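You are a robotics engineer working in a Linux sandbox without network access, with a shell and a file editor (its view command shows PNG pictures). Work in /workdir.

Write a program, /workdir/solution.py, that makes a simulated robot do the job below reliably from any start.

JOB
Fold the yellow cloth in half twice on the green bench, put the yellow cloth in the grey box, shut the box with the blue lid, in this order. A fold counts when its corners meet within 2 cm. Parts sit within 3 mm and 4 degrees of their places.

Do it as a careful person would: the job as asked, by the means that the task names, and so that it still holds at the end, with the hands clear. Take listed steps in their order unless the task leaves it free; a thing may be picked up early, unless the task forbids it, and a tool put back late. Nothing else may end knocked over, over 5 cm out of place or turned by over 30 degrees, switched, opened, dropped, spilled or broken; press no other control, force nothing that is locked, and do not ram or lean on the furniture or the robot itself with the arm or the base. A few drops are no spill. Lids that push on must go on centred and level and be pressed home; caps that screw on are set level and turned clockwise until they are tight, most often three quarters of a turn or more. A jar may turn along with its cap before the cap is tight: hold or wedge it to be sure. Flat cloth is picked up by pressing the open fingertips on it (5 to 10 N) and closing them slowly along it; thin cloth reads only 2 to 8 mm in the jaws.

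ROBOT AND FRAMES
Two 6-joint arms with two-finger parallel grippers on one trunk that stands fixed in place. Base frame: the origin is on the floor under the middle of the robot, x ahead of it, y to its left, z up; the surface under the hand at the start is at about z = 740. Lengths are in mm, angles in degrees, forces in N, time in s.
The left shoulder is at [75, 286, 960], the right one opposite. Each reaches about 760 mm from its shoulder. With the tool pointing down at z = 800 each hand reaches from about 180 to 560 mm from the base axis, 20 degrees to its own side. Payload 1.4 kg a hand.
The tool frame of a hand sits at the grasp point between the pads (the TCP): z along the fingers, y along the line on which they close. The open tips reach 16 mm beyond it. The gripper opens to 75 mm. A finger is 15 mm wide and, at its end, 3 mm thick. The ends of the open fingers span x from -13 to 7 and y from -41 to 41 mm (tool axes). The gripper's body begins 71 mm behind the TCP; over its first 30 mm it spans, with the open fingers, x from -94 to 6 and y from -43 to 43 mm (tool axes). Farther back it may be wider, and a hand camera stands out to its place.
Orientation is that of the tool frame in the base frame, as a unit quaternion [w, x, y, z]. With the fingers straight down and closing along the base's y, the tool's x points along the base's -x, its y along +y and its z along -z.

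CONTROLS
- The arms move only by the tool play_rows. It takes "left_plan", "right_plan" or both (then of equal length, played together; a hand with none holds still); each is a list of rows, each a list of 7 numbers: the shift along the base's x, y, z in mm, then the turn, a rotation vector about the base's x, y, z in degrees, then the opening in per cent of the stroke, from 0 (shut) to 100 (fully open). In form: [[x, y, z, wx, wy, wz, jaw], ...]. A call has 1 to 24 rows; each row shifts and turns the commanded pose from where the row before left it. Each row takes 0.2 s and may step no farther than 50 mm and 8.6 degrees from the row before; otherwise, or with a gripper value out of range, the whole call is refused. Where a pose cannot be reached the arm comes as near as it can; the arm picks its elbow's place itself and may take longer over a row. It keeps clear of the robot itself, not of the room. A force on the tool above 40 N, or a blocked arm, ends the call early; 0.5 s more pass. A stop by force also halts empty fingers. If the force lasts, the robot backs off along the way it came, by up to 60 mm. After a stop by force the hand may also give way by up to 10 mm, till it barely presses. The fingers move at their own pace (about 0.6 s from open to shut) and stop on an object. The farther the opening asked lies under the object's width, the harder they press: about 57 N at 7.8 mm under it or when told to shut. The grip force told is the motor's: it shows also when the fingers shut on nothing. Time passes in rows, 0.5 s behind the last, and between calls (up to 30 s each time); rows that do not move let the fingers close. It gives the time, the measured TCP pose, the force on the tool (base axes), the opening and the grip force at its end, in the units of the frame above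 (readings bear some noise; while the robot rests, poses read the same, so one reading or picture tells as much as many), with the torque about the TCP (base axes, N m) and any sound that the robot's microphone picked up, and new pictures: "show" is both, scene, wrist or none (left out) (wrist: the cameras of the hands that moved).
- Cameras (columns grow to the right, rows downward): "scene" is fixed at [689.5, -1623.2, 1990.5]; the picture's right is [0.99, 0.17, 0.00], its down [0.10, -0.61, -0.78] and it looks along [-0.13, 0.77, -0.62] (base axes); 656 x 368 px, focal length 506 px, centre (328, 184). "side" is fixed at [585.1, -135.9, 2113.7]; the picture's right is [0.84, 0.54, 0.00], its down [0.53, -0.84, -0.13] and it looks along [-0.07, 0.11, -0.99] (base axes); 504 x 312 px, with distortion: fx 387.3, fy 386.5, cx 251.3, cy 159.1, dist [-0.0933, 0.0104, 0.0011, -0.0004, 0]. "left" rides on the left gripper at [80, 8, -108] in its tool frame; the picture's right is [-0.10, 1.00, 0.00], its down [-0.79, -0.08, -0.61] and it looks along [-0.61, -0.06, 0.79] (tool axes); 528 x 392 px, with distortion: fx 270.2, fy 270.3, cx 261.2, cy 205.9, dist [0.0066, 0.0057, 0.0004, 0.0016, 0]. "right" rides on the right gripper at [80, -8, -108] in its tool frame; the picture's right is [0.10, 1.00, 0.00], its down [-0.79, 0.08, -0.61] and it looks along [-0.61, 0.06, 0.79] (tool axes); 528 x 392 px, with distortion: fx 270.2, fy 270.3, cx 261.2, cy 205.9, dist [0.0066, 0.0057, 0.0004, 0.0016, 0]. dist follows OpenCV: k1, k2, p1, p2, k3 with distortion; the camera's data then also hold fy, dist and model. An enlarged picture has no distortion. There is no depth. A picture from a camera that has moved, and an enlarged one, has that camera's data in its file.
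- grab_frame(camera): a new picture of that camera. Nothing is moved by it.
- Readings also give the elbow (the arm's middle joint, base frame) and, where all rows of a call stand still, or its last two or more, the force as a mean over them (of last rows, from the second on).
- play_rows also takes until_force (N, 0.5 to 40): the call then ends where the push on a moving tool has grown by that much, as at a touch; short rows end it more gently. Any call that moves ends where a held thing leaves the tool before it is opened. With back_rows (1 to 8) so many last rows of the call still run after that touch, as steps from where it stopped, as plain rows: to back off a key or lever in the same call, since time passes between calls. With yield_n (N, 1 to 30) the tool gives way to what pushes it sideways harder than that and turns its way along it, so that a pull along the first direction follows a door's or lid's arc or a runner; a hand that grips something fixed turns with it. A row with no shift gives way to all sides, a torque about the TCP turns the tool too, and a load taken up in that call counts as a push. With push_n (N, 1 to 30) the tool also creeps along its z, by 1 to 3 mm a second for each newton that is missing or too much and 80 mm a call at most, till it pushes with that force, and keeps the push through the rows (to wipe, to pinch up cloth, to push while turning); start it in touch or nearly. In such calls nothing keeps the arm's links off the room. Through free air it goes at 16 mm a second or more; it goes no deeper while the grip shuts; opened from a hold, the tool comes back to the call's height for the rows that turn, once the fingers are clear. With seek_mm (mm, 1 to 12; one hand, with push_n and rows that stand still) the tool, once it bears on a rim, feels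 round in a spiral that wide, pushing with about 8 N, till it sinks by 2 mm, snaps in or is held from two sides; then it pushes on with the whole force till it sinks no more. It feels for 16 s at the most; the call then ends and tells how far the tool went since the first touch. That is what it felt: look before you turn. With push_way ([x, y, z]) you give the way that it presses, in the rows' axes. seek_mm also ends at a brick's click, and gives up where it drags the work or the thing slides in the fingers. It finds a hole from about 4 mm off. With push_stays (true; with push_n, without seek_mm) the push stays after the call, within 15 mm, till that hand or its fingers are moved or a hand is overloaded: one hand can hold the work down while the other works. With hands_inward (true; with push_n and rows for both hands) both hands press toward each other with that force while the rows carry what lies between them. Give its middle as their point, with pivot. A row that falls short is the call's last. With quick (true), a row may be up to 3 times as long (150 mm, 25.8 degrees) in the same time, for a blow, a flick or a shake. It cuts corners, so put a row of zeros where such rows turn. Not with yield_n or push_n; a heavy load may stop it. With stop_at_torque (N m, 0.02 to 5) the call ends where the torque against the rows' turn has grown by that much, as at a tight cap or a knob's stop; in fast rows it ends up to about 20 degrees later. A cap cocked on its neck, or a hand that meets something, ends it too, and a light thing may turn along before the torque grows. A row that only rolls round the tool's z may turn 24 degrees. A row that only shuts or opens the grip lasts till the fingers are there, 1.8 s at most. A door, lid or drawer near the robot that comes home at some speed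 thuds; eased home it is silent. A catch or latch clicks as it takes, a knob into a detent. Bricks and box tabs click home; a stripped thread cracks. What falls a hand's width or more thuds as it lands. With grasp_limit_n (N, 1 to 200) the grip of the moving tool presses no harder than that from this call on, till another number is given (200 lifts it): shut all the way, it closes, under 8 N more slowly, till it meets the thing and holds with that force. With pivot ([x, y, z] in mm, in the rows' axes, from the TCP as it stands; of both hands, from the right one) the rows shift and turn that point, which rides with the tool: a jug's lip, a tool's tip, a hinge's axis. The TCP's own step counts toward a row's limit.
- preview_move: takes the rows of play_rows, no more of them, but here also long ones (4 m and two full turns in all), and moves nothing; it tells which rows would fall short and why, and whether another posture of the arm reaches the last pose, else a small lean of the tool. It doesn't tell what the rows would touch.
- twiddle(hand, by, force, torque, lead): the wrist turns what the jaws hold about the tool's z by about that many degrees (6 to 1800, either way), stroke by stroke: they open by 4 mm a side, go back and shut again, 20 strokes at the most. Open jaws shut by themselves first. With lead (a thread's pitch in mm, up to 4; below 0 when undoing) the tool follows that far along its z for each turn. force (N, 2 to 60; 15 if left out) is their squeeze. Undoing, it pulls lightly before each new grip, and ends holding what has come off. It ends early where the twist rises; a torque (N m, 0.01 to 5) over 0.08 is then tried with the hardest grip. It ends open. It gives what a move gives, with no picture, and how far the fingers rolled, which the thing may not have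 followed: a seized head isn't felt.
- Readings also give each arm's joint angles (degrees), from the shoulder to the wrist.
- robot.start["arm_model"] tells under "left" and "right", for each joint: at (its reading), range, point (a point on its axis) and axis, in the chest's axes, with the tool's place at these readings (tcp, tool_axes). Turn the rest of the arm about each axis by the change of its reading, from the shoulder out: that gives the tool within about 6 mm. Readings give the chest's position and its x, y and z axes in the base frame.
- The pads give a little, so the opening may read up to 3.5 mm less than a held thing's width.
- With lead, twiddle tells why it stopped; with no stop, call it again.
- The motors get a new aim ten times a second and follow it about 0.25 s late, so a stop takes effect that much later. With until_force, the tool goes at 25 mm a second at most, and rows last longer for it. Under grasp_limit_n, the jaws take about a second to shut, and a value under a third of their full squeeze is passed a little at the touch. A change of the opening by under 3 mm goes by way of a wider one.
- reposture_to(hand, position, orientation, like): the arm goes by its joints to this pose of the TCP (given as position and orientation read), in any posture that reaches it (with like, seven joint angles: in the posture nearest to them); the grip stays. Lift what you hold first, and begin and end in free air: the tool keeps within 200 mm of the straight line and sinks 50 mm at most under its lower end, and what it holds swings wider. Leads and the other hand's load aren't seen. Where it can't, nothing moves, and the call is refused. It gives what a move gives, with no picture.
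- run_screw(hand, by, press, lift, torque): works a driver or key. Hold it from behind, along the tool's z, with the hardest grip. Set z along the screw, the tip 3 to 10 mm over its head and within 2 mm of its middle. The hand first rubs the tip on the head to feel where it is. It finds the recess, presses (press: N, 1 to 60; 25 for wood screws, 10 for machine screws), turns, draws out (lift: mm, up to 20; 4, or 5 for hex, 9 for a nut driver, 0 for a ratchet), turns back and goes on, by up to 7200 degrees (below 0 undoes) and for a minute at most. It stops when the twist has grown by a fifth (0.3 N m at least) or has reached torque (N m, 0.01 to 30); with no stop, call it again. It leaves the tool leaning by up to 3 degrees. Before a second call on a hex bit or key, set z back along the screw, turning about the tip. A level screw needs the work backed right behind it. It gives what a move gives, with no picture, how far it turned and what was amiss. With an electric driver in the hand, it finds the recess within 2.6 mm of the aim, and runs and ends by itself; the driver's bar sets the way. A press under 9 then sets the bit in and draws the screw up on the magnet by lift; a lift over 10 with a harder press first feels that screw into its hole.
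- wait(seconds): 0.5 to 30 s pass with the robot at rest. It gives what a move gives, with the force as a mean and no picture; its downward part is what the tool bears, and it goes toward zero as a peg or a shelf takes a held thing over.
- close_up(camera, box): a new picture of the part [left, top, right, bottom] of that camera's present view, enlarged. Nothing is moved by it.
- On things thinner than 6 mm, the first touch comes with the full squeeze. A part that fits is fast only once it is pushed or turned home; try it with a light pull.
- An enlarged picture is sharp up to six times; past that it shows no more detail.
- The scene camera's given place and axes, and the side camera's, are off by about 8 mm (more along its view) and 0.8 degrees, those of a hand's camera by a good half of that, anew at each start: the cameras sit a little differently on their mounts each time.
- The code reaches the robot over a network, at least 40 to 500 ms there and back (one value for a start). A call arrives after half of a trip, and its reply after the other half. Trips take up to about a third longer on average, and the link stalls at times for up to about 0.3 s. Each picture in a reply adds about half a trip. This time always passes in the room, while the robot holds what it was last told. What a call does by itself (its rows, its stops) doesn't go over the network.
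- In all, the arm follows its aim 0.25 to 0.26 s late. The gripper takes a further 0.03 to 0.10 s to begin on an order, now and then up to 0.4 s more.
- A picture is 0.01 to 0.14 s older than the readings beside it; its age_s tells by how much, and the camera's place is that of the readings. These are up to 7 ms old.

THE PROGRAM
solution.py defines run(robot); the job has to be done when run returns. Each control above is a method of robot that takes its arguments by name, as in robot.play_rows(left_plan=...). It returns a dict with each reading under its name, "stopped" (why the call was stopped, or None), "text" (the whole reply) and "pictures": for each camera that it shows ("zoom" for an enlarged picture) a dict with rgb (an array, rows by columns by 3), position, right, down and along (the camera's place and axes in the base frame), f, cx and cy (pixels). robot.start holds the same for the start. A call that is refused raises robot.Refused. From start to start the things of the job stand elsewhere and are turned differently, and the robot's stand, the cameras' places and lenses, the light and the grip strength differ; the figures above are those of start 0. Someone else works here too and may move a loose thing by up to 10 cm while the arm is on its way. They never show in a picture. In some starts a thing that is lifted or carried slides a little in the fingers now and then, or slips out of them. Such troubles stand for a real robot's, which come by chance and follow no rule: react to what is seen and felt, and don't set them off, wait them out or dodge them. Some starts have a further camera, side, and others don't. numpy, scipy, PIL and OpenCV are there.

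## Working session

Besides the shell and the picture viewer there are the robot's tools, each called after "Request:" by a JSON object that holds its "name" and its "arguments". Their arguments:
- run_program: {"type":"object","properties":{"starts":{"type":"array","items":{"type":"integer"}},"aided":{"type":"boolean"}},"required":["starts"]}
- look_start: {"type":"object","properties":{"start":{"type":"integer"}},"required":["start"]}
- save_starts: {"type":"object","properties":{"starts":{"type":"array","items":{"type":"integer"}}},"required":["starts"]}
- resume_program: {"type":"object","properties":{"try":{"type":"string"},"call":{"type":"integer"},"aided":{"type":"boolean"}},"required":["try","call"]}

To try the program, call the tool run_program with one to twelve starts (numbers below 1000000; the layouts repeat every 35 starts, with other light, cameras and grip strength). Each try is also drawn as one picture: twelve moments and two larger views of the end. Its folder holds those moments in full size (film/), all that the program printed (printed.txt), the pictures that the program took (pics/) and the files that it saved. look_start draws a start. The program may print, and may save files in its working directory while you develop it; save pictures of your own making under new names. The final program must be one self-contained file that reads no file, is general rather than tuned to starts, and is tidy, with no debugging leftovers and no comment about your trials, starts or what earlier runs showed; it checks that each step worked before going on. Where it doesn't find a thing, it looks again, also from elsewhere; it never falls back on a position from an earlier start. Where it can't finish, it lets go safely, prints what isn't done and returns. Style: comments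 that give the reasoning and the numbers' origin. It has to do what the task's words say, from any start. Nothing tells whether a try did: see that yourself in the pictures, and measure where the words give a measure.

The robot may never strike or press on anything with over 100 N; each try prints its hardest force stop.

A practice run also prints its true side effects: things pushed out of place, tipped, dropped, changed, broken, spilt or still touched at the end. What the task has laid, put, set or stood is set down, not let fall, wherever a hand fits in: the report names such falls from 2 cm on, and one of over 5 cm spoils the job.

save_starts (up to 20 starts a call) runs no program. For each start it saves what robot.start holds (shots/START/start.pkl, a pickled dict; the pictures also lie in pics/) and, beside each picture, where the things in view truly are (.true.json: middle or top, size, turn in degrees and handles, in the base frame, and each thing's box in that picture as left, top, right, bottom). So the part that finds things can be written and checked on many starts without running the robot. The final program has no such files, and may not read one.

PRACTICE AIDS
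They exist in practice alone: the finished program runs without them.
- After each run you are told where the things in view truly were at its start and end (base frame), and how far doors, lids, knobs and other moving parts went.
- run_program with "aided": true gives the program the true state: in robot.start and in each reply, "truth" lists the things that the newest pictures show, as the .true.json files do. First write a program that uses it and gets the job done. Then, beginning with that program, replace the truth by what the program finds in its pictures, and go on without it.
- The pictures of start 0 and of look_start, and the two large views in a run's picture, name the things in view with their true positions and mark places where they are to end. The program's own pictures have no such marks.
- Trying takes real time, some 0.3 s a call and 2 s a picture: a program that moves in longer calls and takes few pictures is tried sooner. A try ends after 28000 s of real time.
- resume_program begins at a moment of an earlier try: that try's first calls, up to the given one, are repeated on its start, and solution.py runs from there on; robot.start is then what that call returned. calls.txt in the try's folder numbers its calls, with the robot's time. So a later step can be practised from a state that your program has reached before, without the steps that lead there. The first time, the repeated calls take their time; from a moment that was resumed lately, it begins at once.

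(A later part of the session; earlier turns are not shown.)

```bash
cd /workdir && cat src/b_job.py && cat src/dbg.py && cat dev/wrap.py && cat dev/x.sh dev/l.sh
```

```text
# (forward, outward, distance, yaw, tilt, ahead)
SURVEY = [(0, 120, 380, -10, 0, 18), (0, 120, 330, -95, 0, 20), (60, 130, 260, 45, -10, 15),
          (40, 90, 230, -25, 20, 31), (-90, 160, 260, -50, 0, 15)]
SEARCH = [(400, 150), (600, 150), (400, 400), (600, 400)]


def view_from(rig, goals):
    goals = {arm: goal for arm, goal in goals.items() if goal is not None}
    if goals:
        rig.travel(goals, STROKE)
        rig.hold(list(goals), [STROKE])
    return [rig.look(arm) for arm in goals]


def search(rig, finder):
    """Looks all over the bench till the finder gives something."""
    views = rig.look_fixed()
    for x, y in SEARCH:
        found = finder(views)
        if found is not None:
            return found
        views += view_from(rig, {arm: viewpoint(arm, np.array([x, arm.side * y, rig.bench]), 400, 0) for arm in rig.arms})
    return finder(views)


def note_slabs(rig, views, least):
    rig.chart(views)
    for slab in (BOX, LID):
        rig.places[slab.name] = spot_slab(views, slab, rig.bench + slab.top, least) or rig.places[slab.name]


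def survey(rig):
    for _ in range(3):
        corners = search(rig, lambda views: find_cloth(views, rig.bench))
        if corners is None:
            raise Trouble("the cloth is not to be seen")
        views = []
        for forward, outward, distance, yaw, tilt, ahead in SURVEY:
            views += view_from(rig, {arm: viewpoint(arm, corners.mean(axis=0) + [forward, arm.side * outward, 0],
                                                    distance, arm.side * yaw, tilt, ahead) for arm in rig.arms})
        corners = find_cloth(views, rig.bench)
        if corners is None:
            continue
        sheet, agreed = calibrate(rig.arms, views, corners, rig.bench)
        if agreed:
            rig.bench = sheet.middle[2]
            for view in views:
                view.place, view.axes = view.arm.camera(view.angles)
            note_slabs(rig, views, 0.25)
            rig.places["cloth"], rig.size = sheet.middle, sheet.lengths.mean()
            return sheet
        for arm in rig.arms:
            arm.errors = ERROR_MEAN.copy()
    raise Trouble("the pictures of the cloth do not agree")


def inspect(rig):
    for _ in range(3):
        middle = rig.places["cloth"]
        views = view_from(rig, {arm: viewpoint(arm, middle + [0, arm.side * 120, 0], 350, -65 * arm.side, ahead=19) for arm in rig.arms})
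        note_slabs(rig, views, 0.45)
        sheet = trace_sheet(views, rig.bench, 10.0)
        if sheet is None:
            corners = search(rig, lambda views: find_cloth(views, rig.bench))
            if corners is None:
                break
            rig.places["cloth"] = corners.mean(axis=0)
            continue
        rig.places["cloth"] = sheet.middle
        note("inspect", np.round(sheet.corners[:, :2]).tolist(), sheet.lengths); draw(rig, views, sheet, "inspect")  #D
        if np.linalg.norm(sheet.middle - middle) < 50:
            return sheet
    raise Trouble("the cloth is not to be seen")


def locate(rig, slab, arm, height=None):
    """The box or lid as one hand's camera sees it from above."""
    height = rig.bench + slab.top if height is None else height
    for _ in range(4):
        guess = rig.places[slab.name] or search(rig, lambda views: spot_slab(views, slab, height))
        if guess is None:
            break
        views = view_from(rig, {arm: viewpoint(arm, guess[0], 310, 0, -10, 21)})
        for view in views: keep(view.rgb, "locate")  #D
        pose = rig.places[slab.name] = spot_slab(views, slab, height) if views else None
        if pose is not None and np.linalg.norm(pose[0] - guess[0]) < 40:
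            pose, sides = trace_slab(views, slab, pose, [10, 10, 1.5, 0.2, 0.2, 5])
            if sides >= 3:
                rig.chart(views)
                rig.places[slab.name] = pose
                return pose, views[0]
    raise Trouble(f"the {slab.name} is not to be seen")


def lies_still(views, sheet):
    points = np.array([sheet.on_edge(k, share) - 9 * sheet.normals[k] + 2 * UP for k in range(4) for share in np.linspace(0.1, 0.9, 9)])
    return sum(view.at(view.green, view.pixels(points)).sum() for view in views) < 3


def extent(view, start, way):
    """How far the cloth reaches from a point along a way, or None where its end is hidden."""
    steps = np.arange(40, 200, 1.0)
    pixels = view.pixels(start + np.outer(steps, way))
    yellow, green = view.at(view.yellow, pixels), view.at(view.green, pixels)
    if not yellow.any():
        return None
    last = np.nonzero(yellow)[0].max()
    return steps[last] if green[last:last + 12].any() else None


def edge_shift(view, point, inward, half, height):
    """How far inward of a point the cloth's outline passes, or None where it is not seen there."""
    seen = view.on_level(view.cloth_border(1), point[2] + height) - point
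    seen = seen[(np.abs(seen @ np.cross(UP, inward)) < half) & (np.abs(seen @ inward) < 16)]
    return np.median(seen @ inward) if len(seen) >= 8 else None




import pickle, builtins, time
np.set_printoptions(precision=1,suppress=True,linewidth=220,legacy='1.25')
_LOG=open('log.txt','w'); _N=[0]; _T={}
def note(*a): builtins.print(*[round(float(x),2) if isinstance(x,(float,np.floating)) else x for x in a],file=_LOG,flush=True)
def keep(rgb,tag):
    _N[0]+=1; cv2.imwrite(f'z{_N[0]:02d}_{tag}.png',rgb[...,::-1])
def show(rig,tag,arms=None,goal=None):
    for a in arms or rig.arms:
        g=''
        if goal: G=goal[a]; g=('err',a.tip()-G[0],turn_vector(a.pose()[1]@G[1].T))
        note(tag,a.name[0],rig.reply['time_s'],a.tip(),*g,'F',a.force,'w',a.width)
def truth(rig,tag):
    r=rig.robot.grab_frame(camera='right')
    for t in r.get('truth',[]):
        if t['name'] in('blue lid','grey box'): note('  truth',tag,t['name'],t['centre'],t['yaw'],t['tilt'],t['foot_top_z'])
def draw(rig,views,sheet,tag,marks=(),size=220):
    c=sheet.middle; g=np.stack(np.meshgrid(np.arange(size,-size,-1.),np.arange(size,-size,-1.),2.0,indexing='ij'),-1)[:,:,0]+c
    for v in views:
        px=v.pixels(g).reshape(2*size,2*size,2).astype(np.float32)
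        im=cv2.remap(v.rgb,px[...,0],px[...,1],cv2.INTER_CUBIC)
        P=lambda p:(int(size-(p[1]-c[1])),int(size-(p[0]-c[0])))
        for k in range(4):
            for t in np.linspace(0,1,21): cv2.circle(im,P(sheet.on_edge(k,t)),1,(255,0,0),-1)
        for m in marks: cv2.circle(im,P(m),3,(0,0,255),-1)
        keep(im,tag+'_'+(v.arm.name[0] if v.arm else 'f'))
class Counter:
    def __init__(s,robot): s._r=robot; s.n=0; s.t=0
    def __getattr__(s,k):
        v=getattr(s._r,k)
        if callable(v) and k!='Refused':
            def f(**kw):
                s.n+=1; r=v(**kw); s.t=r.get('time_s',s.t)
                for t in r.get('truth',[]):
                    if 'centre' in t:
                        o=_T.get(t['name'])
                        if o is None or np.linalg.norm(np.array(o)-t['centre'])>(1.5 if t['name']=='grey box' else 8):
                            note('  [moved]',s.n,s.t,t['name'],t['centre'],t.get('yaw','')); _T[t['name']]=t['centre']
                snd=[l for l in r.get('text','').split('\n') if 'sound' in l or 'heard' in l]
                if snd: note('  [sound]',s.n,s.t,snd)
                return r
            return f
        return v
def begin(rig):
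    rig.start0=rig.robot.start; rig.robot=Counter(rig.robot); note('cameras',rig.fixed)
LAYOUTS={0: [379.0, -26.0, 392.0, 344.0], 1: [479.0, -72.0, 436.0, 246.0], 2: [447.0, -26.0, 412.0, 326.0], 3: [392.0, 21.0, 432.0, 356.0], 4: [375.0, 2.0, 519.0, 420.0], 5: [485.0, -31.0, 489.0, 315.0], 6: [558.0, -131.0, 626.0, 242.0], 7: [515.0, -38.0, 479.0, 251.0], 8: [514.0, -42.0, 570.0, 317.0], 9: [396.0, -46.0, 459.0, 301.0], 10: [380.0, -56.0, 454.0, 301.0], 11: [448.0, -67.0, 377.0, 327.0], 12: [458.0, -19.0, 472.0, 371.0], 13: [426.0, -17.0, 504.0, 355.0], 14: [416.0, -40.0, 440.0, 389.0], 15: [434.0, -15.0, 448.0, 346.0], 16: [424.0, -136.0, 404.0, 256.0], 17: [499.0, -89.0, 532.0, 323.0], 18: [547.0, -85.0, 544.0, 221.0], 19: [464.0, -10.0, 498.0, 382.0], 20: [449.0, 33.0, 538.0, 372.0], 21: [493.0, -42.0, 443.0, 329.0], 22: [412.0, -37.0, 371.0, 266.0], 23: [369.0, -37.0, 507.0, 324.0], 24: [454.0, -19.0, 629.0, 313.0], 25: [417.0, -14.0, 407.0, 409.0], 26: [469.0, -140.0, 509.0, 220.0], 27: [583.0, 47.0, 559.0, 362.0], 28: [524.0, 39.0, 567.0, 370.0], 29: [447.0, -70.0, 516.0, 322.0], 30: [489.0, -28.0, 411.0, 296.0], 31: [427.0, -10.0, 512.0, 299.0], 32: [478.0, -69.0, 513.0, 307.0], 33: [400.0, 29.0, 527.0, 418.0], 34: [455.0, -25.0, 583.0, 277.0]}
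_E=[]
def which(robot):
    if 'truth' not in robot.start: return -1
    t={k['name']:k for k in robot.start['truth']}; c=[*t['yellow cloth']['centre'][:2],*t['blue lid']['centre'][:2]]
    return min(LAYOUTS,key=lambda n:np.abs(np.array(LAYOUTS[n])-c).sum())
def rect(rig,arm,C,u,w,half,step,z=3,sharp=True):
    """rectified close-up round C; picture up = u, picture left = w"""
    v=View(rig.start0['pictures'][arm.name],arm); px=v.pixels([C+a*half*u+b*half*w for a in(-1,1) for b in(-1,1)])
    box=np.r_[np.maximum(px.min(0)-2,0),np.minimum(px.max(0)+2,[528,392])].astype(int).tolist(); n=int(2*half/step)
    if box[2]-box[0]<12 or box[3]-box[1]<12: return np.zeros((n,n,3),np.uint8)
    z_=View(rig.robot.close_up(camera=arm.name,box=box)['pictures']['zoom'],arm)
    ax=half-step*np.arange(n); g=C+ax[:,None,None]*u+ax[None,:,None]*w+z*UP
    px=z_.pixels(g).reshape(n,n,2).astype(np.float32); im=cv2.remap(z_.rgb,px[...,0],px[...,1],cv2.INTER_CUBIC)
    im=np.clip(im.astype(np.float32)*2.4-1.4*cv2.GaussianBlur(im,(0,0),5),0,255).astype(np.uint8)
    for a in np.arange(5,2*half,10):
        for b in np.arange(5,2*half,10): i,j=int(a/step),int(b/step); im[i:i+2,j:j+2]=(255,0,0)
    return im
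def ev_add(im):
    _E.append(cv2.resize(im,(int(300*im.shape[1]/im.shape[0]),300),interpolation=cv2.INTER_AREA)); cv2.imwrite('ev.png',np.hstack(_E)[...,::-1])
def cz(rig,arm,C,mm):
    v=View(rig.start0['pictures'][arm.name],arm); c=v.pixels(C)[0]; r=mm*v.focal/np.linalg.norm(C-v.place)
    box=[int(max(0,c[0]-r)),int(max(0,c[1]-r)),int(min(528,c[0]+r)),int(min(392,c[1]+r))]
    if box[2]-box[0]<12 or box[3]-box[1]<12: return ev_add(np.zeros((300,300,3),np.uint8))
    pic=rig.robot.close_up(camera=arm.name,box=box)['pictures']['zoom']; im=pic['rgb']; w=View(pic,arm)
    im=np.clip(im.astype(np.float32)*2.4-1.4*cv2.GaussianBlur(im,(0,0),5),0,255).astype(np.uint8)
    L=int(20*w.focal/np.linalg.norm(C-w.place)); im[-14:-10,10:10+L]=(255,0,0); ev_add(im)
def overhead(rig,M,tag):
    p=rig.start0['pictures']['side']; c=View(p).pixels(M)[0]; r=135*p['f']/np.linalg.norm(M-p['position'])
    v=View(rig.robot.close_up(camera='side',box=[int(c[0]-r),int(c[1]-r),int(c[0]+r),int(c[1]+r)])['pictures']['zoom'])
    ax=110-.5*np.arange(440); g=M+ax[:,None,None]*AHEAD+ax[None,:,None]*heading(90)+8*UP
    px=v.pixels(g).reshape(440,440,2).astype(np.float32); cv2.imwrite(f'o_{tag}.png',cv2.remap(v.rgb,px[...,0],px[...,1],cv2.INTER_CUBIC)[...,::-1])
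def low_view(rig,a,C,direction,dist=170,high=85,mm=42):
    best=None
    for dd in (0,8,16,24,32):
      d=direction+dd*(1 if direction<-90 else 0)*a.side
      for yaw in d+np.array([0,15,-15,25,-25,32,-32]):
        for tilt in (30,20,38,10,0):
            rot=hand_axes(yaw,tilt); cam=C*[1,1,0]+UP*(rig.bench+high)-dist*heading(d); tip=cam+rot@(TIP-a.mount[0])
            if tip[2]<rig.bench+32: cam=cam+UP*(rig.bench+32-tip[2]); tip=cam+rot@(TIP-a.mount[0])
            l=(C-cam)@(rot@a.mount[1]); u,v=l[:2]/l[2]
            if l[2]>0 and abs(u)<.72 and -.55<v<.1 and a.reaches(tip,rot,4):
                c=dd*2+cam[2]-rig.bench-high
                if best is None or c<best[0]: best=c,tip,rot
    if best is None: return ev_add(np.zeros((300,450,3),np.uint8))
    g={a:best[1:]}; rig.travel(raised(g,50),75); rig.move([g],90)
    v=View(rig.start0['pictures'][a.name],a); c=v.pixels(C+10*UP)[0]; r=mm*v.focal/((C-v.place)@v.axes[:,2])*1.2
    box=[int(max(0,c[0]-r)),int(max(0,c[1]-r)),int(min(528,c[0]+r)),int(min(392,c[1]+r))]
    w=View(rig.robot.close_up(camera=a.name,box=box)['pictures']['zoom'],a)
    s=unit(C+10*UP-w.place); R=unit(np.cross(s,UP)); U=np.cross(R,s); st=.18
    g_=C+10*UP+(mm-st*np.arange(int(2*mm/st)))[None,:,None]*-R+(27-st*np.arange(300))[:,None,None]*U
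    px=w.pixels(g_).reshape(*g_.shape[:2],2).astype(np.float32); im=cv2.remap(w.rgb,px[...,0],px[...,1],cv2.INTER_CUBIC)
    im=np.clip(im.astype(np.float32)*2.6-1.6*cv2.GaussianBlur(im,(0,0),6),0,255).astype(np.uint8)
    for k in range(0,im.shape[1]-2,1):
        if int(k*st/10)!=int((k+1)*st/10): im[-12:,k:k+2]=(255,0,0); im[:6,k:k+2]=(255,0,0)
    cv2.putText(im,f'{bearing(s):.0f} {np.degrees(np.arcsin(-s[2])):.0f}',(im.shape[1]-90,24),0,.6,(255,255,255),1)
    ev_add(im); rig.move([raised(g,60)],90)
def over_tile(rig,M,u,w,half=32,step=.4):
    p=rig.start0['pictures']['side']; c=View(p).pixels(M)[0]; r=80*p['f']/np.linalg.norm(M-p['position'])
    v=View(rig.robot.close_up(camera='side',box=[int(c[0]-r),int(c[1]-r),int(c[0]+r),int(c[1]+r)])['pictures']['zoom'])
    G=lambda M,h,st:(M+(h-st*np.arange(int(2*h/st)))[:,None,None]*u+(h-st*np.arange(int(2*h/st)))[None,:,None]*w+3*UP)
    g=G(M,55,1.); y=v.at(v.yellow,v.pixels(g)).reshape(g.shape[:2]); pts=g[y]
    if len(pts): M=M+(np.percentile((pts-M)@u,99)-14)*u+(np.percentile((pts-M)@w,99)-14)*w
    g=G(M,half,step); px=v.pixels(g).reshape(*g.shape[:2],2).astype(np.float32); im=cv2.remap(v.rgb,px[...,0],px[...,1],cv2.INTER_CUBIC)
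    return np.clip(im*3.5-2.5*cv2.GaussianBlur(im,(0,0),4),0,255).astype(np.uint8)
def tz(rig, arm, C=None, mm=42):
    C = arm.tip() * [1, 1, 0] + (rig.bench + 8) * UP if C is None else C
    v=View(rig.start0['pictures'][arm.name],arm); c=v.pixels(C)[0]; r=mm*v.focal/((C-v.place)@v.axes[:,2])
    pic=rig.robot.close_up(camera=arm.name,box=[int(max(0,c[0]-r)),int(max(0,c[1]-r*.75)),int(min(528,c[0]+r)),int(min(392,c[1]+r*.75))])['pictures']['zoom']; im=pic['rgb']
    im=np.clip(im.astype(np.float32)*2.6-1.6*cv2.GaussianBlur(im,(0,0),5),0,255).astype(np.uint8); ev_add(im[::-1,::-1])
def ez(rig,arm,w=95):
    v=View(rig.start0['pictures'][arm.name],arm); c=v.pixels(arm.tip())[0]
    pic=rig.robot.close_up(camera=arm.name,box=[int(c[0]-w),int(max(0,c[1]-w*1.3)),int(c[0]+w),int(min(392,c[1]+w*0.7))])['pictures']['zoom']
    ev_add(pic['rgb'])
def setup(rig):
    global P
    robot=rig.robot; begin(rig); V=VAR.get(which(robot),{}); R=np.random.default_rng(int(abs(robot.start['pictures']['scene']['position'][0])*1000)); V={**{k:v[R.integers(len(v))] for k,v in VAR.get('rand',{}).items()},**V}; P={**D,**VAR.get('all',{}),**V}; note('VAR',V)
class Done(BaseException): pass
def stage(rig,n,x): pass
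def sharp(im,s=3): return np.clip(im*3.-2.*cv2.GaussianBlur(im,(0,0),s),0,255).astype(np.uint8)
def dotted(im,n=50):
    for k in range(n//2,im.shape[0],n):
        for j in range(n//2,im.shape[1],n): im[k:k+3,j:j+3]=(255,0,0)
    return im
def whole(rig,M):
    overhead(rig,M,'e'); ev_add(sharp(cv2.imread('o_e.png')[...,::-1]))
def homes(rig): rig.travel({b:rig.home(b) for b in rig.arms})
def top_view(rig,C,yaw=30):
    a=rig.right
    rig.travel({a:viewpoint(a,C,220,yaw,-18,18)},75); rig.hold([a],[75])
    ev_add(rect(rig,a,C,AHEAD,heading(90),37.5,.25,5))
D=dict(drag1=30,push=15,down=6,toes=(32,-16),toes2=(0,0),sa=20,sb=10,slope1=-15,open1=36,offs=(0.5,-1),near=30,far=12,open2=75,drag=70,diag=0,slope=0,twist=0,slack=0,
       along=0,i=13,si=7,f=4,force=6,h=25,depth=32,steps=(0,8,7,6),all4=5.1,cross=62,end=78)

_run=run
def run(robot):
    import traceback
    try: _run(robot)
    except Done: pass
    except BaseException as e: note('TROUBLE crash',repr(e),[f'{f.name}:{f.lineno}' for f in traceback.extract_tb(e.__traceback__)][1:])
# usage: x.sh exp.py 'VAR dict'
cd /workdir; echo "VAR=$2" > dev/_p.py; cat src/a_base.py src/b_job.py src/c_cloth.py src/d_lid.py src/dbg.py dev/_p.py $1 dev/wrap.py > solution.py; python3 -m py_compile solution.py; python3 -m pyflakes solution.py 2>/dev/null | grep -v "multiple\|unused\|redefinition"; date
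cd /workdir; date; n=$(ls runs | tail -1 | cut -c1-3)
for d in $(ls -dv runs/${n}_*); do echo "${d##*start}: $(grep -E "$1" $d/log.txt | grep -v 'moved. [123] ' | sed -E 's/\.0\b//g; s/array//g; s/stopped in row//; s/the commanded pose is now the measured one//' | cut -c1-${W:-150} | tr '\n' '|')"; done
```

```bash
cd /workdir && cat src/c_cloth.py
```

```text
def pair(rig, middle, angle, span, tilts, lean=0.0):
    across = heading(angle + 90)
    return {arm: (middle + arm.side * span / 2 * across, turn(-lean * across) @ hand_axes(angle - 90 * arm.side, tilt))
            for arm, tilt in zip(rig.arms, tilts)}


def in_reach(poses, spare):
    return all(arm.reaches(tip + 8 * UP + spare * way, rot, 4.0)
               for arm, (tip, rot) in poses.items() for way in (unit((tip - arm.base) * [1, 1, 0]), -AHEAD))


def pinch(rig, grips, opening):
    """Shuts the pressing fingers slowly; where they stall on the way, presses less and shuts them again."""
    for lift in (0, 2):
        if lift:
            note("stalled", [arm.width for arm in grips])  #D
            rig.move([shifted(grips, lift * UP)], 40)
        rig.hold(list(grips), list(np.linspace(opening, 0, 2 + int(opening / 6))[1:]) + [0, 0])
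        opening = max(arm.width for arm in grips)
        if opening < 14:
            break
    for arm in grips:
        arm.trim = np.zeros(6)


def part(rig, poses):
    """Takes the hands up and away from each other."""
    rig.move([raised({arm: (tip + 40 * rot[:, 0] * [1, 1, 0], rot) for arm, (tip, rot) in poses.items()}, 70)], 70)


def unpinch(rig, grips, opening, force):
    rig.press(grips, force)
    rig.hold(list(grips), list(np.linspace(0, opening + 8, 8)[1:]) + [opening + 8])
    rig.move([grips, raised(grips, 30)], 70)
    part(rig, shifted(grips, 30 * UP))


def carry(rig, stations, speed):
    rig.move([eased(poses) for poses in stations], speed)
    show(rig, "carry", list(stations[0]), stations[-1])  #D
    if min(arm.width for arm in stations[0]) < EMPTY:
        raise Trouble("the cloth slipped out of the fingers")


def sheet_line(sheet):
    left = sheet.facing(heading(90))
    ends = [sheet.on_edge(k) - 12 * sheet.normals[k] for k in (left, (left + 2) % 4)]
    line = ends[0] - ends[1]
    return (ends[0] + ends[1]) / 2 + UP, bearing(line) - 90, np.linalg.norm(line)


def sheet_tilts(rig, middle, angle, span, spare):
    return next((np.array(tilts, float) for tilts in ((15, 15), (24, 15), (15, 24), (24, 24))
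                 if in_reach(pair(rig, middle, angle, span, tilts), spare)), None)


def draw_near(rig, sheet):
    """Pulls the cloth by its near edge to where both hands reach the fold line."""
    room, (middle, angle, span) = rig.room(), sheet_line(sheet)
    rim = np.array([sheet.on_edge(k, share) for k in range(4) for share in np.linspace(0, 1, 7)])
    shifts = [np.array([x, y, 0.0]) for x in range(-250, 10, 10) for y in range(-150, 160, 10)]
    shifts.sort(key=lambda shift: math.hypot(shift[0], 2 * shift[1]) + 5 * max(0, 15 - room(rim + shift).min()))
    shift = next((shift for shift in shifts if sheet_tilts(rig, middle + shift, angle, span, 20) is not None), None)
    if shift is None:
        raise Trouble("the cloth cannot be brought within reach")
    note("draw near", shift)  #D
    near = sheet.facing(-AHEAD)
    poses = {arm: (sheet.on_edge(near, 0.5 - 0.37 * arm.side) - 15 * sheet.normals[near] + UP, hand_axes(0, 25)) for arm in rig.arms}
    rig.travel(raised(poses, 80), 25)
    rig.move([raised(poses, 7)], 70)
    rig.press(poses, 5)
    rig.follow({arm: [arm.order(tip + t * shift, rot, -5 * UP) for t in np.linspace(0.2, 1, 5)] for arm, (tip, rot) in poses.items()}, 50)
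    poses = shifted(poses, shift)
    rig.move([poses, raised(poses, 80)], 70)
    rig.places["cloth"] = sheet.middle + shift


def strip_laying(rig, site, angle, span):
    way, across, drop, drag = heading(angle), heading(angle + 90), rig.size / 2 - 3, P["drag1"]
    end, path = site + way * (drop - rig.size / 4), []
    for back, high, aside, slope, lean in (
            (drop + drag + 10, drop + 15, P["sa"] + P["sb"], P["slope1"], 0), (drop + drag - 5, drop - 8, P["sb"], P["slope1"], 6),
            (drag + 20, 30, 0, 0, 10), (drag, 20, 0, 0, 10), (0, 16, 0, 0, 10)):
        poses = pair(rig, end - back * way + high * UP + aside * across, angle, span, (10, 10), -lean)
        path.append({arm: (tip - UP * arm.side * slope / 2, turn(UP * toe) @ rot) for (arm, (tip, rot)), toe in zip(poses.items(), P["toes"])})
    return path


def strip_site(rig):
    room, size, sites = rig.room(), rig.size, []
    for angle in (-40, -45, -50):
        way, across = heading(angle), heading(angle + 90)
        rim = np.array([a * way + b * across for a in (-size / 4 - P["drag1"], -size / 4, 0, size / 4)
                        for b in np.linspace(-size / 2, size / 2, 9)])
        for x in range(380, 510, 10):
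            for y in range(-100, 110, 10):
                site = np.array([x, y, rig.bench])
                grips = pair(rig, site + UP, angle + 90, size / 2 - 15, (P["near"], P["far"]))
                if rig.gap(hull([grips], STROKE)) > 15 and in_reach(grips, 12):
                    cost = (1.5 * max(0, 12 - room(site + rim[9:]).min()) + 2 * max(0, 12 - rig.gap(site + rim))
                            + 0.5 * abs(abs(angle) - 45) + 0.1 * math.hypot(x - 410, y - 10))
                    sites.append((cost, site, angle))
    plans = []
    for cost, site, angle in sorted(sites, key=lambda choice: choice[0])[:60]:
        path = strip_laying(rig, site, angle, size - 16)
        cost += 0.5 * max(arm.ease(*pose)[1] for poses in path[::4] for arm, pose in poses.items())
        plans.append((cost, site, angle, path))
    for cost, site, angle, path in sorted(plans, key=lambda plan: plan[0])[:30]:
        path = [eased(poses) for poses in path + [shifted(path[-1], 30 * heading(angle) - 10 * UP)]]
        if cost < np.inf and rig.gap(hull(path, 30)) > 12 and rig.allows(path):
            note("strip site", cost, site, angle)  #D
            return site, angle
    raise Trouble("there is no room to lay the cloth")


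def reaches_from(rig, arm, inward, way):
    start = arm.tip() * [1, 1, 0] + UP * (rig.bench + 2) + inward
    view = rig.look(arm)
    return [extent(view, start, sign * way) for sign in (-1, 1)]


def fold_sheet(rig, sheet):
    middle, angle, span = sheet_line(sheet)
    tilts, opening = sheet_tilts(rig, middle, angle, span, 4), P["open1"]
    if tilts is None:
        draw_near(rig, sheet)
        return
    rig.travel(raised(pair(rig, middle, angle, span + 40, tilts), 100), opening)
    site, final = strip_site(rig)
    views = [rig.look(arm) for arm in rig.arms]
    if not lies_still(views, sheet):
        raise Trouble("the cloth has been moved")
    sheet = trace_sheet(views, rig.bench, 1.5, sheet.corners)
    middle, angle, span = sheet_line(sheet)
    grips = pair(rig, middle, angle, span, tilts)
    grips = {arm: (tip + off * heading(angle), rot) for (arm, (tip, rot)), off in zip(grips.items(), P["offs"])}
    rig.move([raised(grips, 60), shifted(grips, 7 * UP)], 80)
    rig.settle(shifted(grips, 7 * UP))
    if not lies_still([rig.look(arm) for arm in rig.arms], sheet):
        raise Trouble("the cloth has been moved")
    rig.press(grips, 7)
    pinch(rig, grips, opening)
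    flaps = [length for arm in rig.arms for length in reaches_from(rig, arm, -14 * arm.side * heading(angle + 90), heading(angle))]
    note("extent", flaps, [arm.width for arm in rig.arms])  #D
    if not all(EMPTY < arm.width < 10 for arm in rig.arms):
        unpinch(rig, grips, opening, 7)
        raise Trouble("the fingers did not get the cloth")
    rig.move([grips], 80)
    span += 8
    path = strip_laying(rig, site, final, span)
    over = np.mean([tip for tip, _ in path[0].values()], axis=0)
    top = over[2] - middle[2]
    carry(rig, [pair(rig, middle + high * UP, angle, span, tilts) for high in (15, 60, 100, top)], 70)
    start = middle + top * UP
    carry(rig, [pair(rig, start + t * (over - start) + 35 * math.sin(math.pi * t) ** 0.5 * UP, angle + t * (final - angle),
                     span, tilts + t * (10 - tilts)) for t in (0.15, 0.5, 0.85)] + [path[0]], 90)
    rig.places["cloth"] = site
    carry(rig, path[1:], 50)
    way, jaws = heading(final), [5, 10, 16, 24, 30]
    track = [eased(shifted(path[-1], way * jaw / 2)) for jaw in jaws]
    rig.play({arm: [arm.order(*poses[arm]) for poses in track] for arm in rig.arms}, jaws)
    end = shifted(path[-1], way * (15 + P["push"]) - P["down"] * UP)
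    rig.move([eased(end), raised(end, 22), raised(end, 70)], 60)


def packet_laying(rig, site, span):
    drop, drag = rig.size / 2 - 32, P["drag"]
    end, path = site - AHEAD * (drop - rig.size / 4), []
    for back, high, aside, lean, slope in (
            (drop + drag + 10, drop + 12, P["diag"], 22, 0), (drop + drag - 30, drop - 14, P["diag"], 26, P["slope"]),
            (drag - 5, 34, 0, 45, P["slope"]), (drag - 30, 22, 0, 45, 0), (0, 16, 0, 45, 0)):
        poses = pair(rig, end + [back, aside, high], P["twist"] * (high > 50), span - P["slack"], (P["ct"], P["ct"]), lean)
        path.append({arm: (tip - UP * arm.side * slope / 2, turn(UP * toe) @ rot) for (arm, (tip, rot)), toe in zip(poses.items(), P["toes2"])})
    return path


def packet_site(rig):
    room, box, quarter = rig.room(), rig.places["box"], rig.size / 4
    rim = np.array([[a, b, 0] for a in (-quarter, 0, quarter, quarter + P["drag"]) for b in (-quarter, 0, quarter + 10)])
    wanted = np.array([np.clip(box[0][0], 440, 460), max(-30, box[0][1] + BOX.half + quarter + 150), rig.bench])
    sites = [wanted + [x, y, 0] for x in range(-30, 40, 10) for y in range(-40, 70, 10)]
    sites.sort(key=lambda site: 3 * max(0, 20 - room(site + rim).min()) + np.linalg.norm(site - wanted))
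    for site in sites[:30]:
        path = [eased(poses) for poses in packet_laying(rig, site, 2 * quarter - 30)]
        if rig.gap(hull(path, 30)) > 10 and rig.allows(path):
            note("packet site", site, site - wanted)  #D
            return site
    raise Trouble("there is no room to lay the cloth")


def strip_ends(rig, strip):
    """The middles of the strip's open edge (left hand) and of its spine (right hand), and the way between them."""
    near = strip.facing(heading(135))
    out = unit(strip.normals[near] - strip.normals[near - 2])
    centre = (strip.on_edge((near + 1) % 4) + strip.on_edge((near + 3) % 4)) / 2
    return {arm: centre + out * ((strip.on_edge(k % 4) - centre) @ out) for arm, k in zip(rig.arms, (near, near + 2))}, out


def strip_grips(rig, ends, insets, high, tilts=(30, 12)):
    edge, spine = ends.values()
    out = unit(edge - spine)
    a, b = edge - insets[0] * out, spine + insets[1] * out
    return eased(pair(rig, (a + b) / 2 + high * UP + P["along"] * np.cross(out, UP), bearing(out) - 90, (a - b) @ out, tilts))


def pinch_strip(rig, ends, out):
    left, right = ends
    near = strip_grips(rig, ends, (-6, -4), 26)
    rig.move([near], 80)
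    rig.settle(near, 2)
    for arm, inward in zip(ends, (-out, out)):
        shift = edge_shift(rig.look(arm), ends[arm], inward, 40, 1)
        note("edge again", arm.name, shift)  #D
        if shift is None:
            raise Trouble("the cloth has been moved")
        ends[arm] = ends[arm] + shift * inward
    insets = P["i"], P["si"]
    grips = strip_grips(rig, ends, insets, 1)
    rig.move([shifted(grips, 9 * UP)], 60)
    rig.settle(shifted(grips, 9 * UP))
    rig.press({left: grips[left]}, P["f"])
    rig.press({right: grips[right]}, P["force"])
    pinch(rig, {right: grips[right]}, STROKE)
    span = np.linalg.norm(grips[left][0] - grips[right][0])
    slack = span - math.sqrt(span ** 2 - (STROKE / 2) ** 2 - P["h"] ** 2)
    rig.move([{right: strip_grips(rig, ends, (0, P["si"] + inward), high, (30, tilt))[right]}
              for inward, high, tilt in ((3, 1, 14), (slack, P["h"], 24))], 40)
    tz(rig, left, ends[left] + 8 * UP, 50)  #D
    pinch(rig, {left: grips[left]}, STROKE)
    tz(rig, left, left.tip() + 15 * out, 50); note("yaws", [round(wrap(bearing(grips[a][1][:, 1]) - bearing(out) - 90, 180), 1) for a in rig.arms], round(bearing(out)))  #D
    flaps = [length for length in reaches_from(rig, left, -30 * out, np.cross(out, UP)) if length is not None]
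    note("extents", flaps, left.width, right.width)  #D
    if not (2.4 < left.width < 14 and 1.5 < right.width < 14 and max(flaps, default=0) < rig.size / 2 - 14):
        unpinch(rig, grips, STROKE, P["force"])
        raise Trouble("the fingers did not get both layers")
    rig.move([{left: grips[left]}], 40)
    return grips


def fold_strip(rig, strip):
    if rig.places["box"] is None:
        locate(rig, BOX, rig.right)
    ends, out = strip_ends(rig, strip)
    rig.travel(strip_grips(rig, ends, (-10, -10), 70), STROKE)
    site = packet_site(rig)
    a, b = (tip for tip, _ in pinch_strip(rig, ends, out).values())
    middle, angle, span = (a + b) / 2, bearing(out) - 90, np.linalg.norm(a - b)
    path = packet_laying(rig, site, span)
    over = np.mean([tip for tip, _ in path[0].values()], axis=0)
    top = over[2] - middle[2]
    carry(rig, [pair(rig, middle + high * UP, angle, span, tilts) for high, tilts in ((30, (P["pt"][0], P["ct"])), (60, (P["ct"], P["ct"])), (100, (P["ct"], P["ct"])), (top, (P["ct"], P["ct"])))], 70)
    start = middle + top * UP
    carry(rig, [pair(rig, start + t * (over - start) + 25 * math.sin(math.pi * t) ** 0.5 * UP, (1 - t) * angle, span, (P["ct"], P["ct"]), t * 22)
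                for t in (0.15, 0.5, 0.85)] + [path[0]], 90)
    rig.places["cloth"] = site
    carry(rig, path[1:], 50)
    rig.hold(rig.arms, [5, 10, 16, 16])
    backs, jaws = (5, 12, 20, 28, 36, 44, 50, 50), (18, 22, 28, 36, 44, 52, 56, 56)
    track = [eased({arm: (tip - back * rot[:, 2], rot) for arm, (tip, rot) in eased(path[-1]).items()}) for back in backs]
    rig.play({arm: [arm.order(*poses[arm]) for poses in track] for arm in rig.arms}, jaws)
    part(rig, track[-1])


def folds(rig, sheet):
    """How often the cloth is halved, by the lengths of its outline."""
    sides = sorted((sheet.lengths[:2] + sheet.lengths[2:]) / 2 / rig.size)
    if not all(0.4 < side < 0.6 or side > 0.85 for side in sides):
        raise Trouble("the cloth lies crumpled")
    return sum(side < 0.6 for side in sides)


def fold(rig):
    sheet = survey(rig) if rig.size is None else inspect(rig)
    count = folds(rig, sheet)
    stage(rig, count, sheet)  #D
    if count < 2:
        (fold_sheet, fold_strip)[count](rig, sheet)
    return count == 2


def loose_corner(view, corner, way):
    """Where the outermost of the two loose edges meet."""
    seen = view.on_level(view.cloth_border(1), corner[2] + 2) - corner
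    seen = seen[np.linalg.norm(seen, axis=1) < 50]
    if len(seen) < 40:
        raise Trouble("the cloth has been moved")
    return corner + sum(np.percentile(seen @ side, 97) * side for side in (heading(way - 45), heading(way + 45)))


def find_grip(rig, packet):
    arm = rig.right
    k = int(np.argmax((packet.corners - packet.middle) @ heading(45)))
    way = bearing(packet.normals[k] + packet.normals[k - 1])
    above = {arm: (packet.corners[k] - P["depth"] * heading(way) + 35 * UP, hand_axes(way, 8))}
    rig.travel({**raised(above, 35), rig.left: rig.home(rig.left)}, STROKE)
    rig.move([eased(above)], 70)
    rig.settle(eased(above), 2)
    corner = loose_corner(rig.look(arm), packet.corners[k], way)
    note("corner", way, corner - packet.corners[k], arm.ease(above[arm][0] - 35 * UP, above[arm][1])[1])  #D
    return corner - P["depth"] * heading(way), way


def gather(rig, grip, way):
    """Sweeps the corner's layers together from both sides, farther in each time till all four are held."""
    arm = rig.right
    grips = eased({arm: (grip, hand_axes(way, 8))})
    rig.move([shifted(grips, 35 * UP), shifted(grips, 9 * UP)], 60, STROKE)
    rig.settle(shifted(grips, 9 * UP))
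    for step in P["steps"]:
        if step:
            rig.hold([arm], [15, 30, 45, 60, STROKE, STROKE])
            grips = shifted(grips, -step * heading(way))
            rig.move([shifted(grips, 2 * UP)], 30)
            rig.settle(shifted(grips, 2 * UP))
        rig.press(grips, 6)
        ez(rig, arm)  #D
        rig.hold([arm], list(np.linspace(STROKE, 0, 20)[1:]) + [0, 0])
        arm.trim = np.zeros(6)
        rig.move([grips], 60)
        note("gather", arm.width)  #D
        if arm.width > P["all4"]:
            break
    return grips


def square_up(rig, packet):
    arm = rig.right
    grip, way = find_grip(rig, packet)
    grips = gather(rig, grip, way)
    rig.hold([arm], [8, 16, 24, 32, 40, 40])
    rig.move([raised(grips, 40), raised(grips, 80)], 60)
    return grips[arm][0], way


def pack(rig, grip, way):
    arm, box = rig.right, rig.places["box"]
    grip = gather(rig, grip, way)[arm][0]
    final = -45 + wrap(bearing(box[1][:, 0]), 90)
    middle = box[0] * [1, 1, 0] + rig.bench * UP
    path = [{arm: (middle + along * heading(final) + high * UP, hand_axes(final, 18 if high > 100 else 22))} for along, high in (
        (-200, 170), (-172, 110), (-135, 72), (-60, P["cross"]), (20, P["cross"] - 10), (P["end"] - 27, 25), (P["end"], 12))]
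    rise = [grip + up * UP - 0.3 * min(up, 160) * heading(way) for up in (15, 110, 170)]
    over = path[0][arm][0]
    carry(rig, [{arm: (place, hand_axes(way, tilt))} for place, tilt in zip(rise, (8, 18, 18))], 70)
    carry(rig, [{arm: (rise[-1] + t * (over - rise[-1]), hand_axes(way + t * (final - way), 18))} for t in (0.25, 0.5, 0.75, 1)], 90)
    carry(rig, path[1:4], 50)
    carry(rig, path[4:], 50)
    rig.hold([arm], [8, 14, 20, 26, 32, 32])
    rig.move([raised(path[-1], 40), raised(path[-1], 80)], 60)


def tuck(rig, box, over):
    """Draws cloth that lies over the rim in, with a fingertip on the cloth inside."""
    arm = rig.right
    side = box[1] @ np.r_[np.clip(over[:2], -52, 52), 0]
    start = {arm: ((box[0] + side) * [1, 1, 0] + UP * (rig.bench + 10), hand_axes(0, 15))}
    end = shifted(start, -30 * unit(side))
    rig.travel(raised(start, 90), 0)
    rig.move([eased(start)], 50)
    rig.follow({arm: [arm.order(*eased(poses)[arm], -4 * UP) for poses in (start, end)]}, 30)
    rig.move([raised(end, 10), raised(end, 90)], 60)


def stow(rig):
    box, view = locate(rig, BOX, rig.right)
    rows, columns = np.nonzero(ndimage.binary_opening(view.yellow, iterations=2))
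    seen = (view.on_level(np.c_[columns, rows], box[0][2]) - box[0]) @ box[1]
    out = np.abs(seen[:, :2]).max(axis=1) - BOX.half
    note("in box", (out < -3).sum(), ((out > -3) & (out < 40)).sum(), out[out < 40].max() if (out < 40).any() else None)  #D
    if (out < -3).sum() < 2000:
        packet = inspect(rig)
        grip, way = square_up(rig, packet)
        stage(rig, 3, (grip, way))  #D
        pack(rig, grip, way)
        stage(rig, 4, None)  #D
        return False
    over = seen[(out > -3) & (out < 40)]
    if len(over) > 15:
        tuck(rig, box, over.mean(axis=0))
    return len(over) <= 15
```

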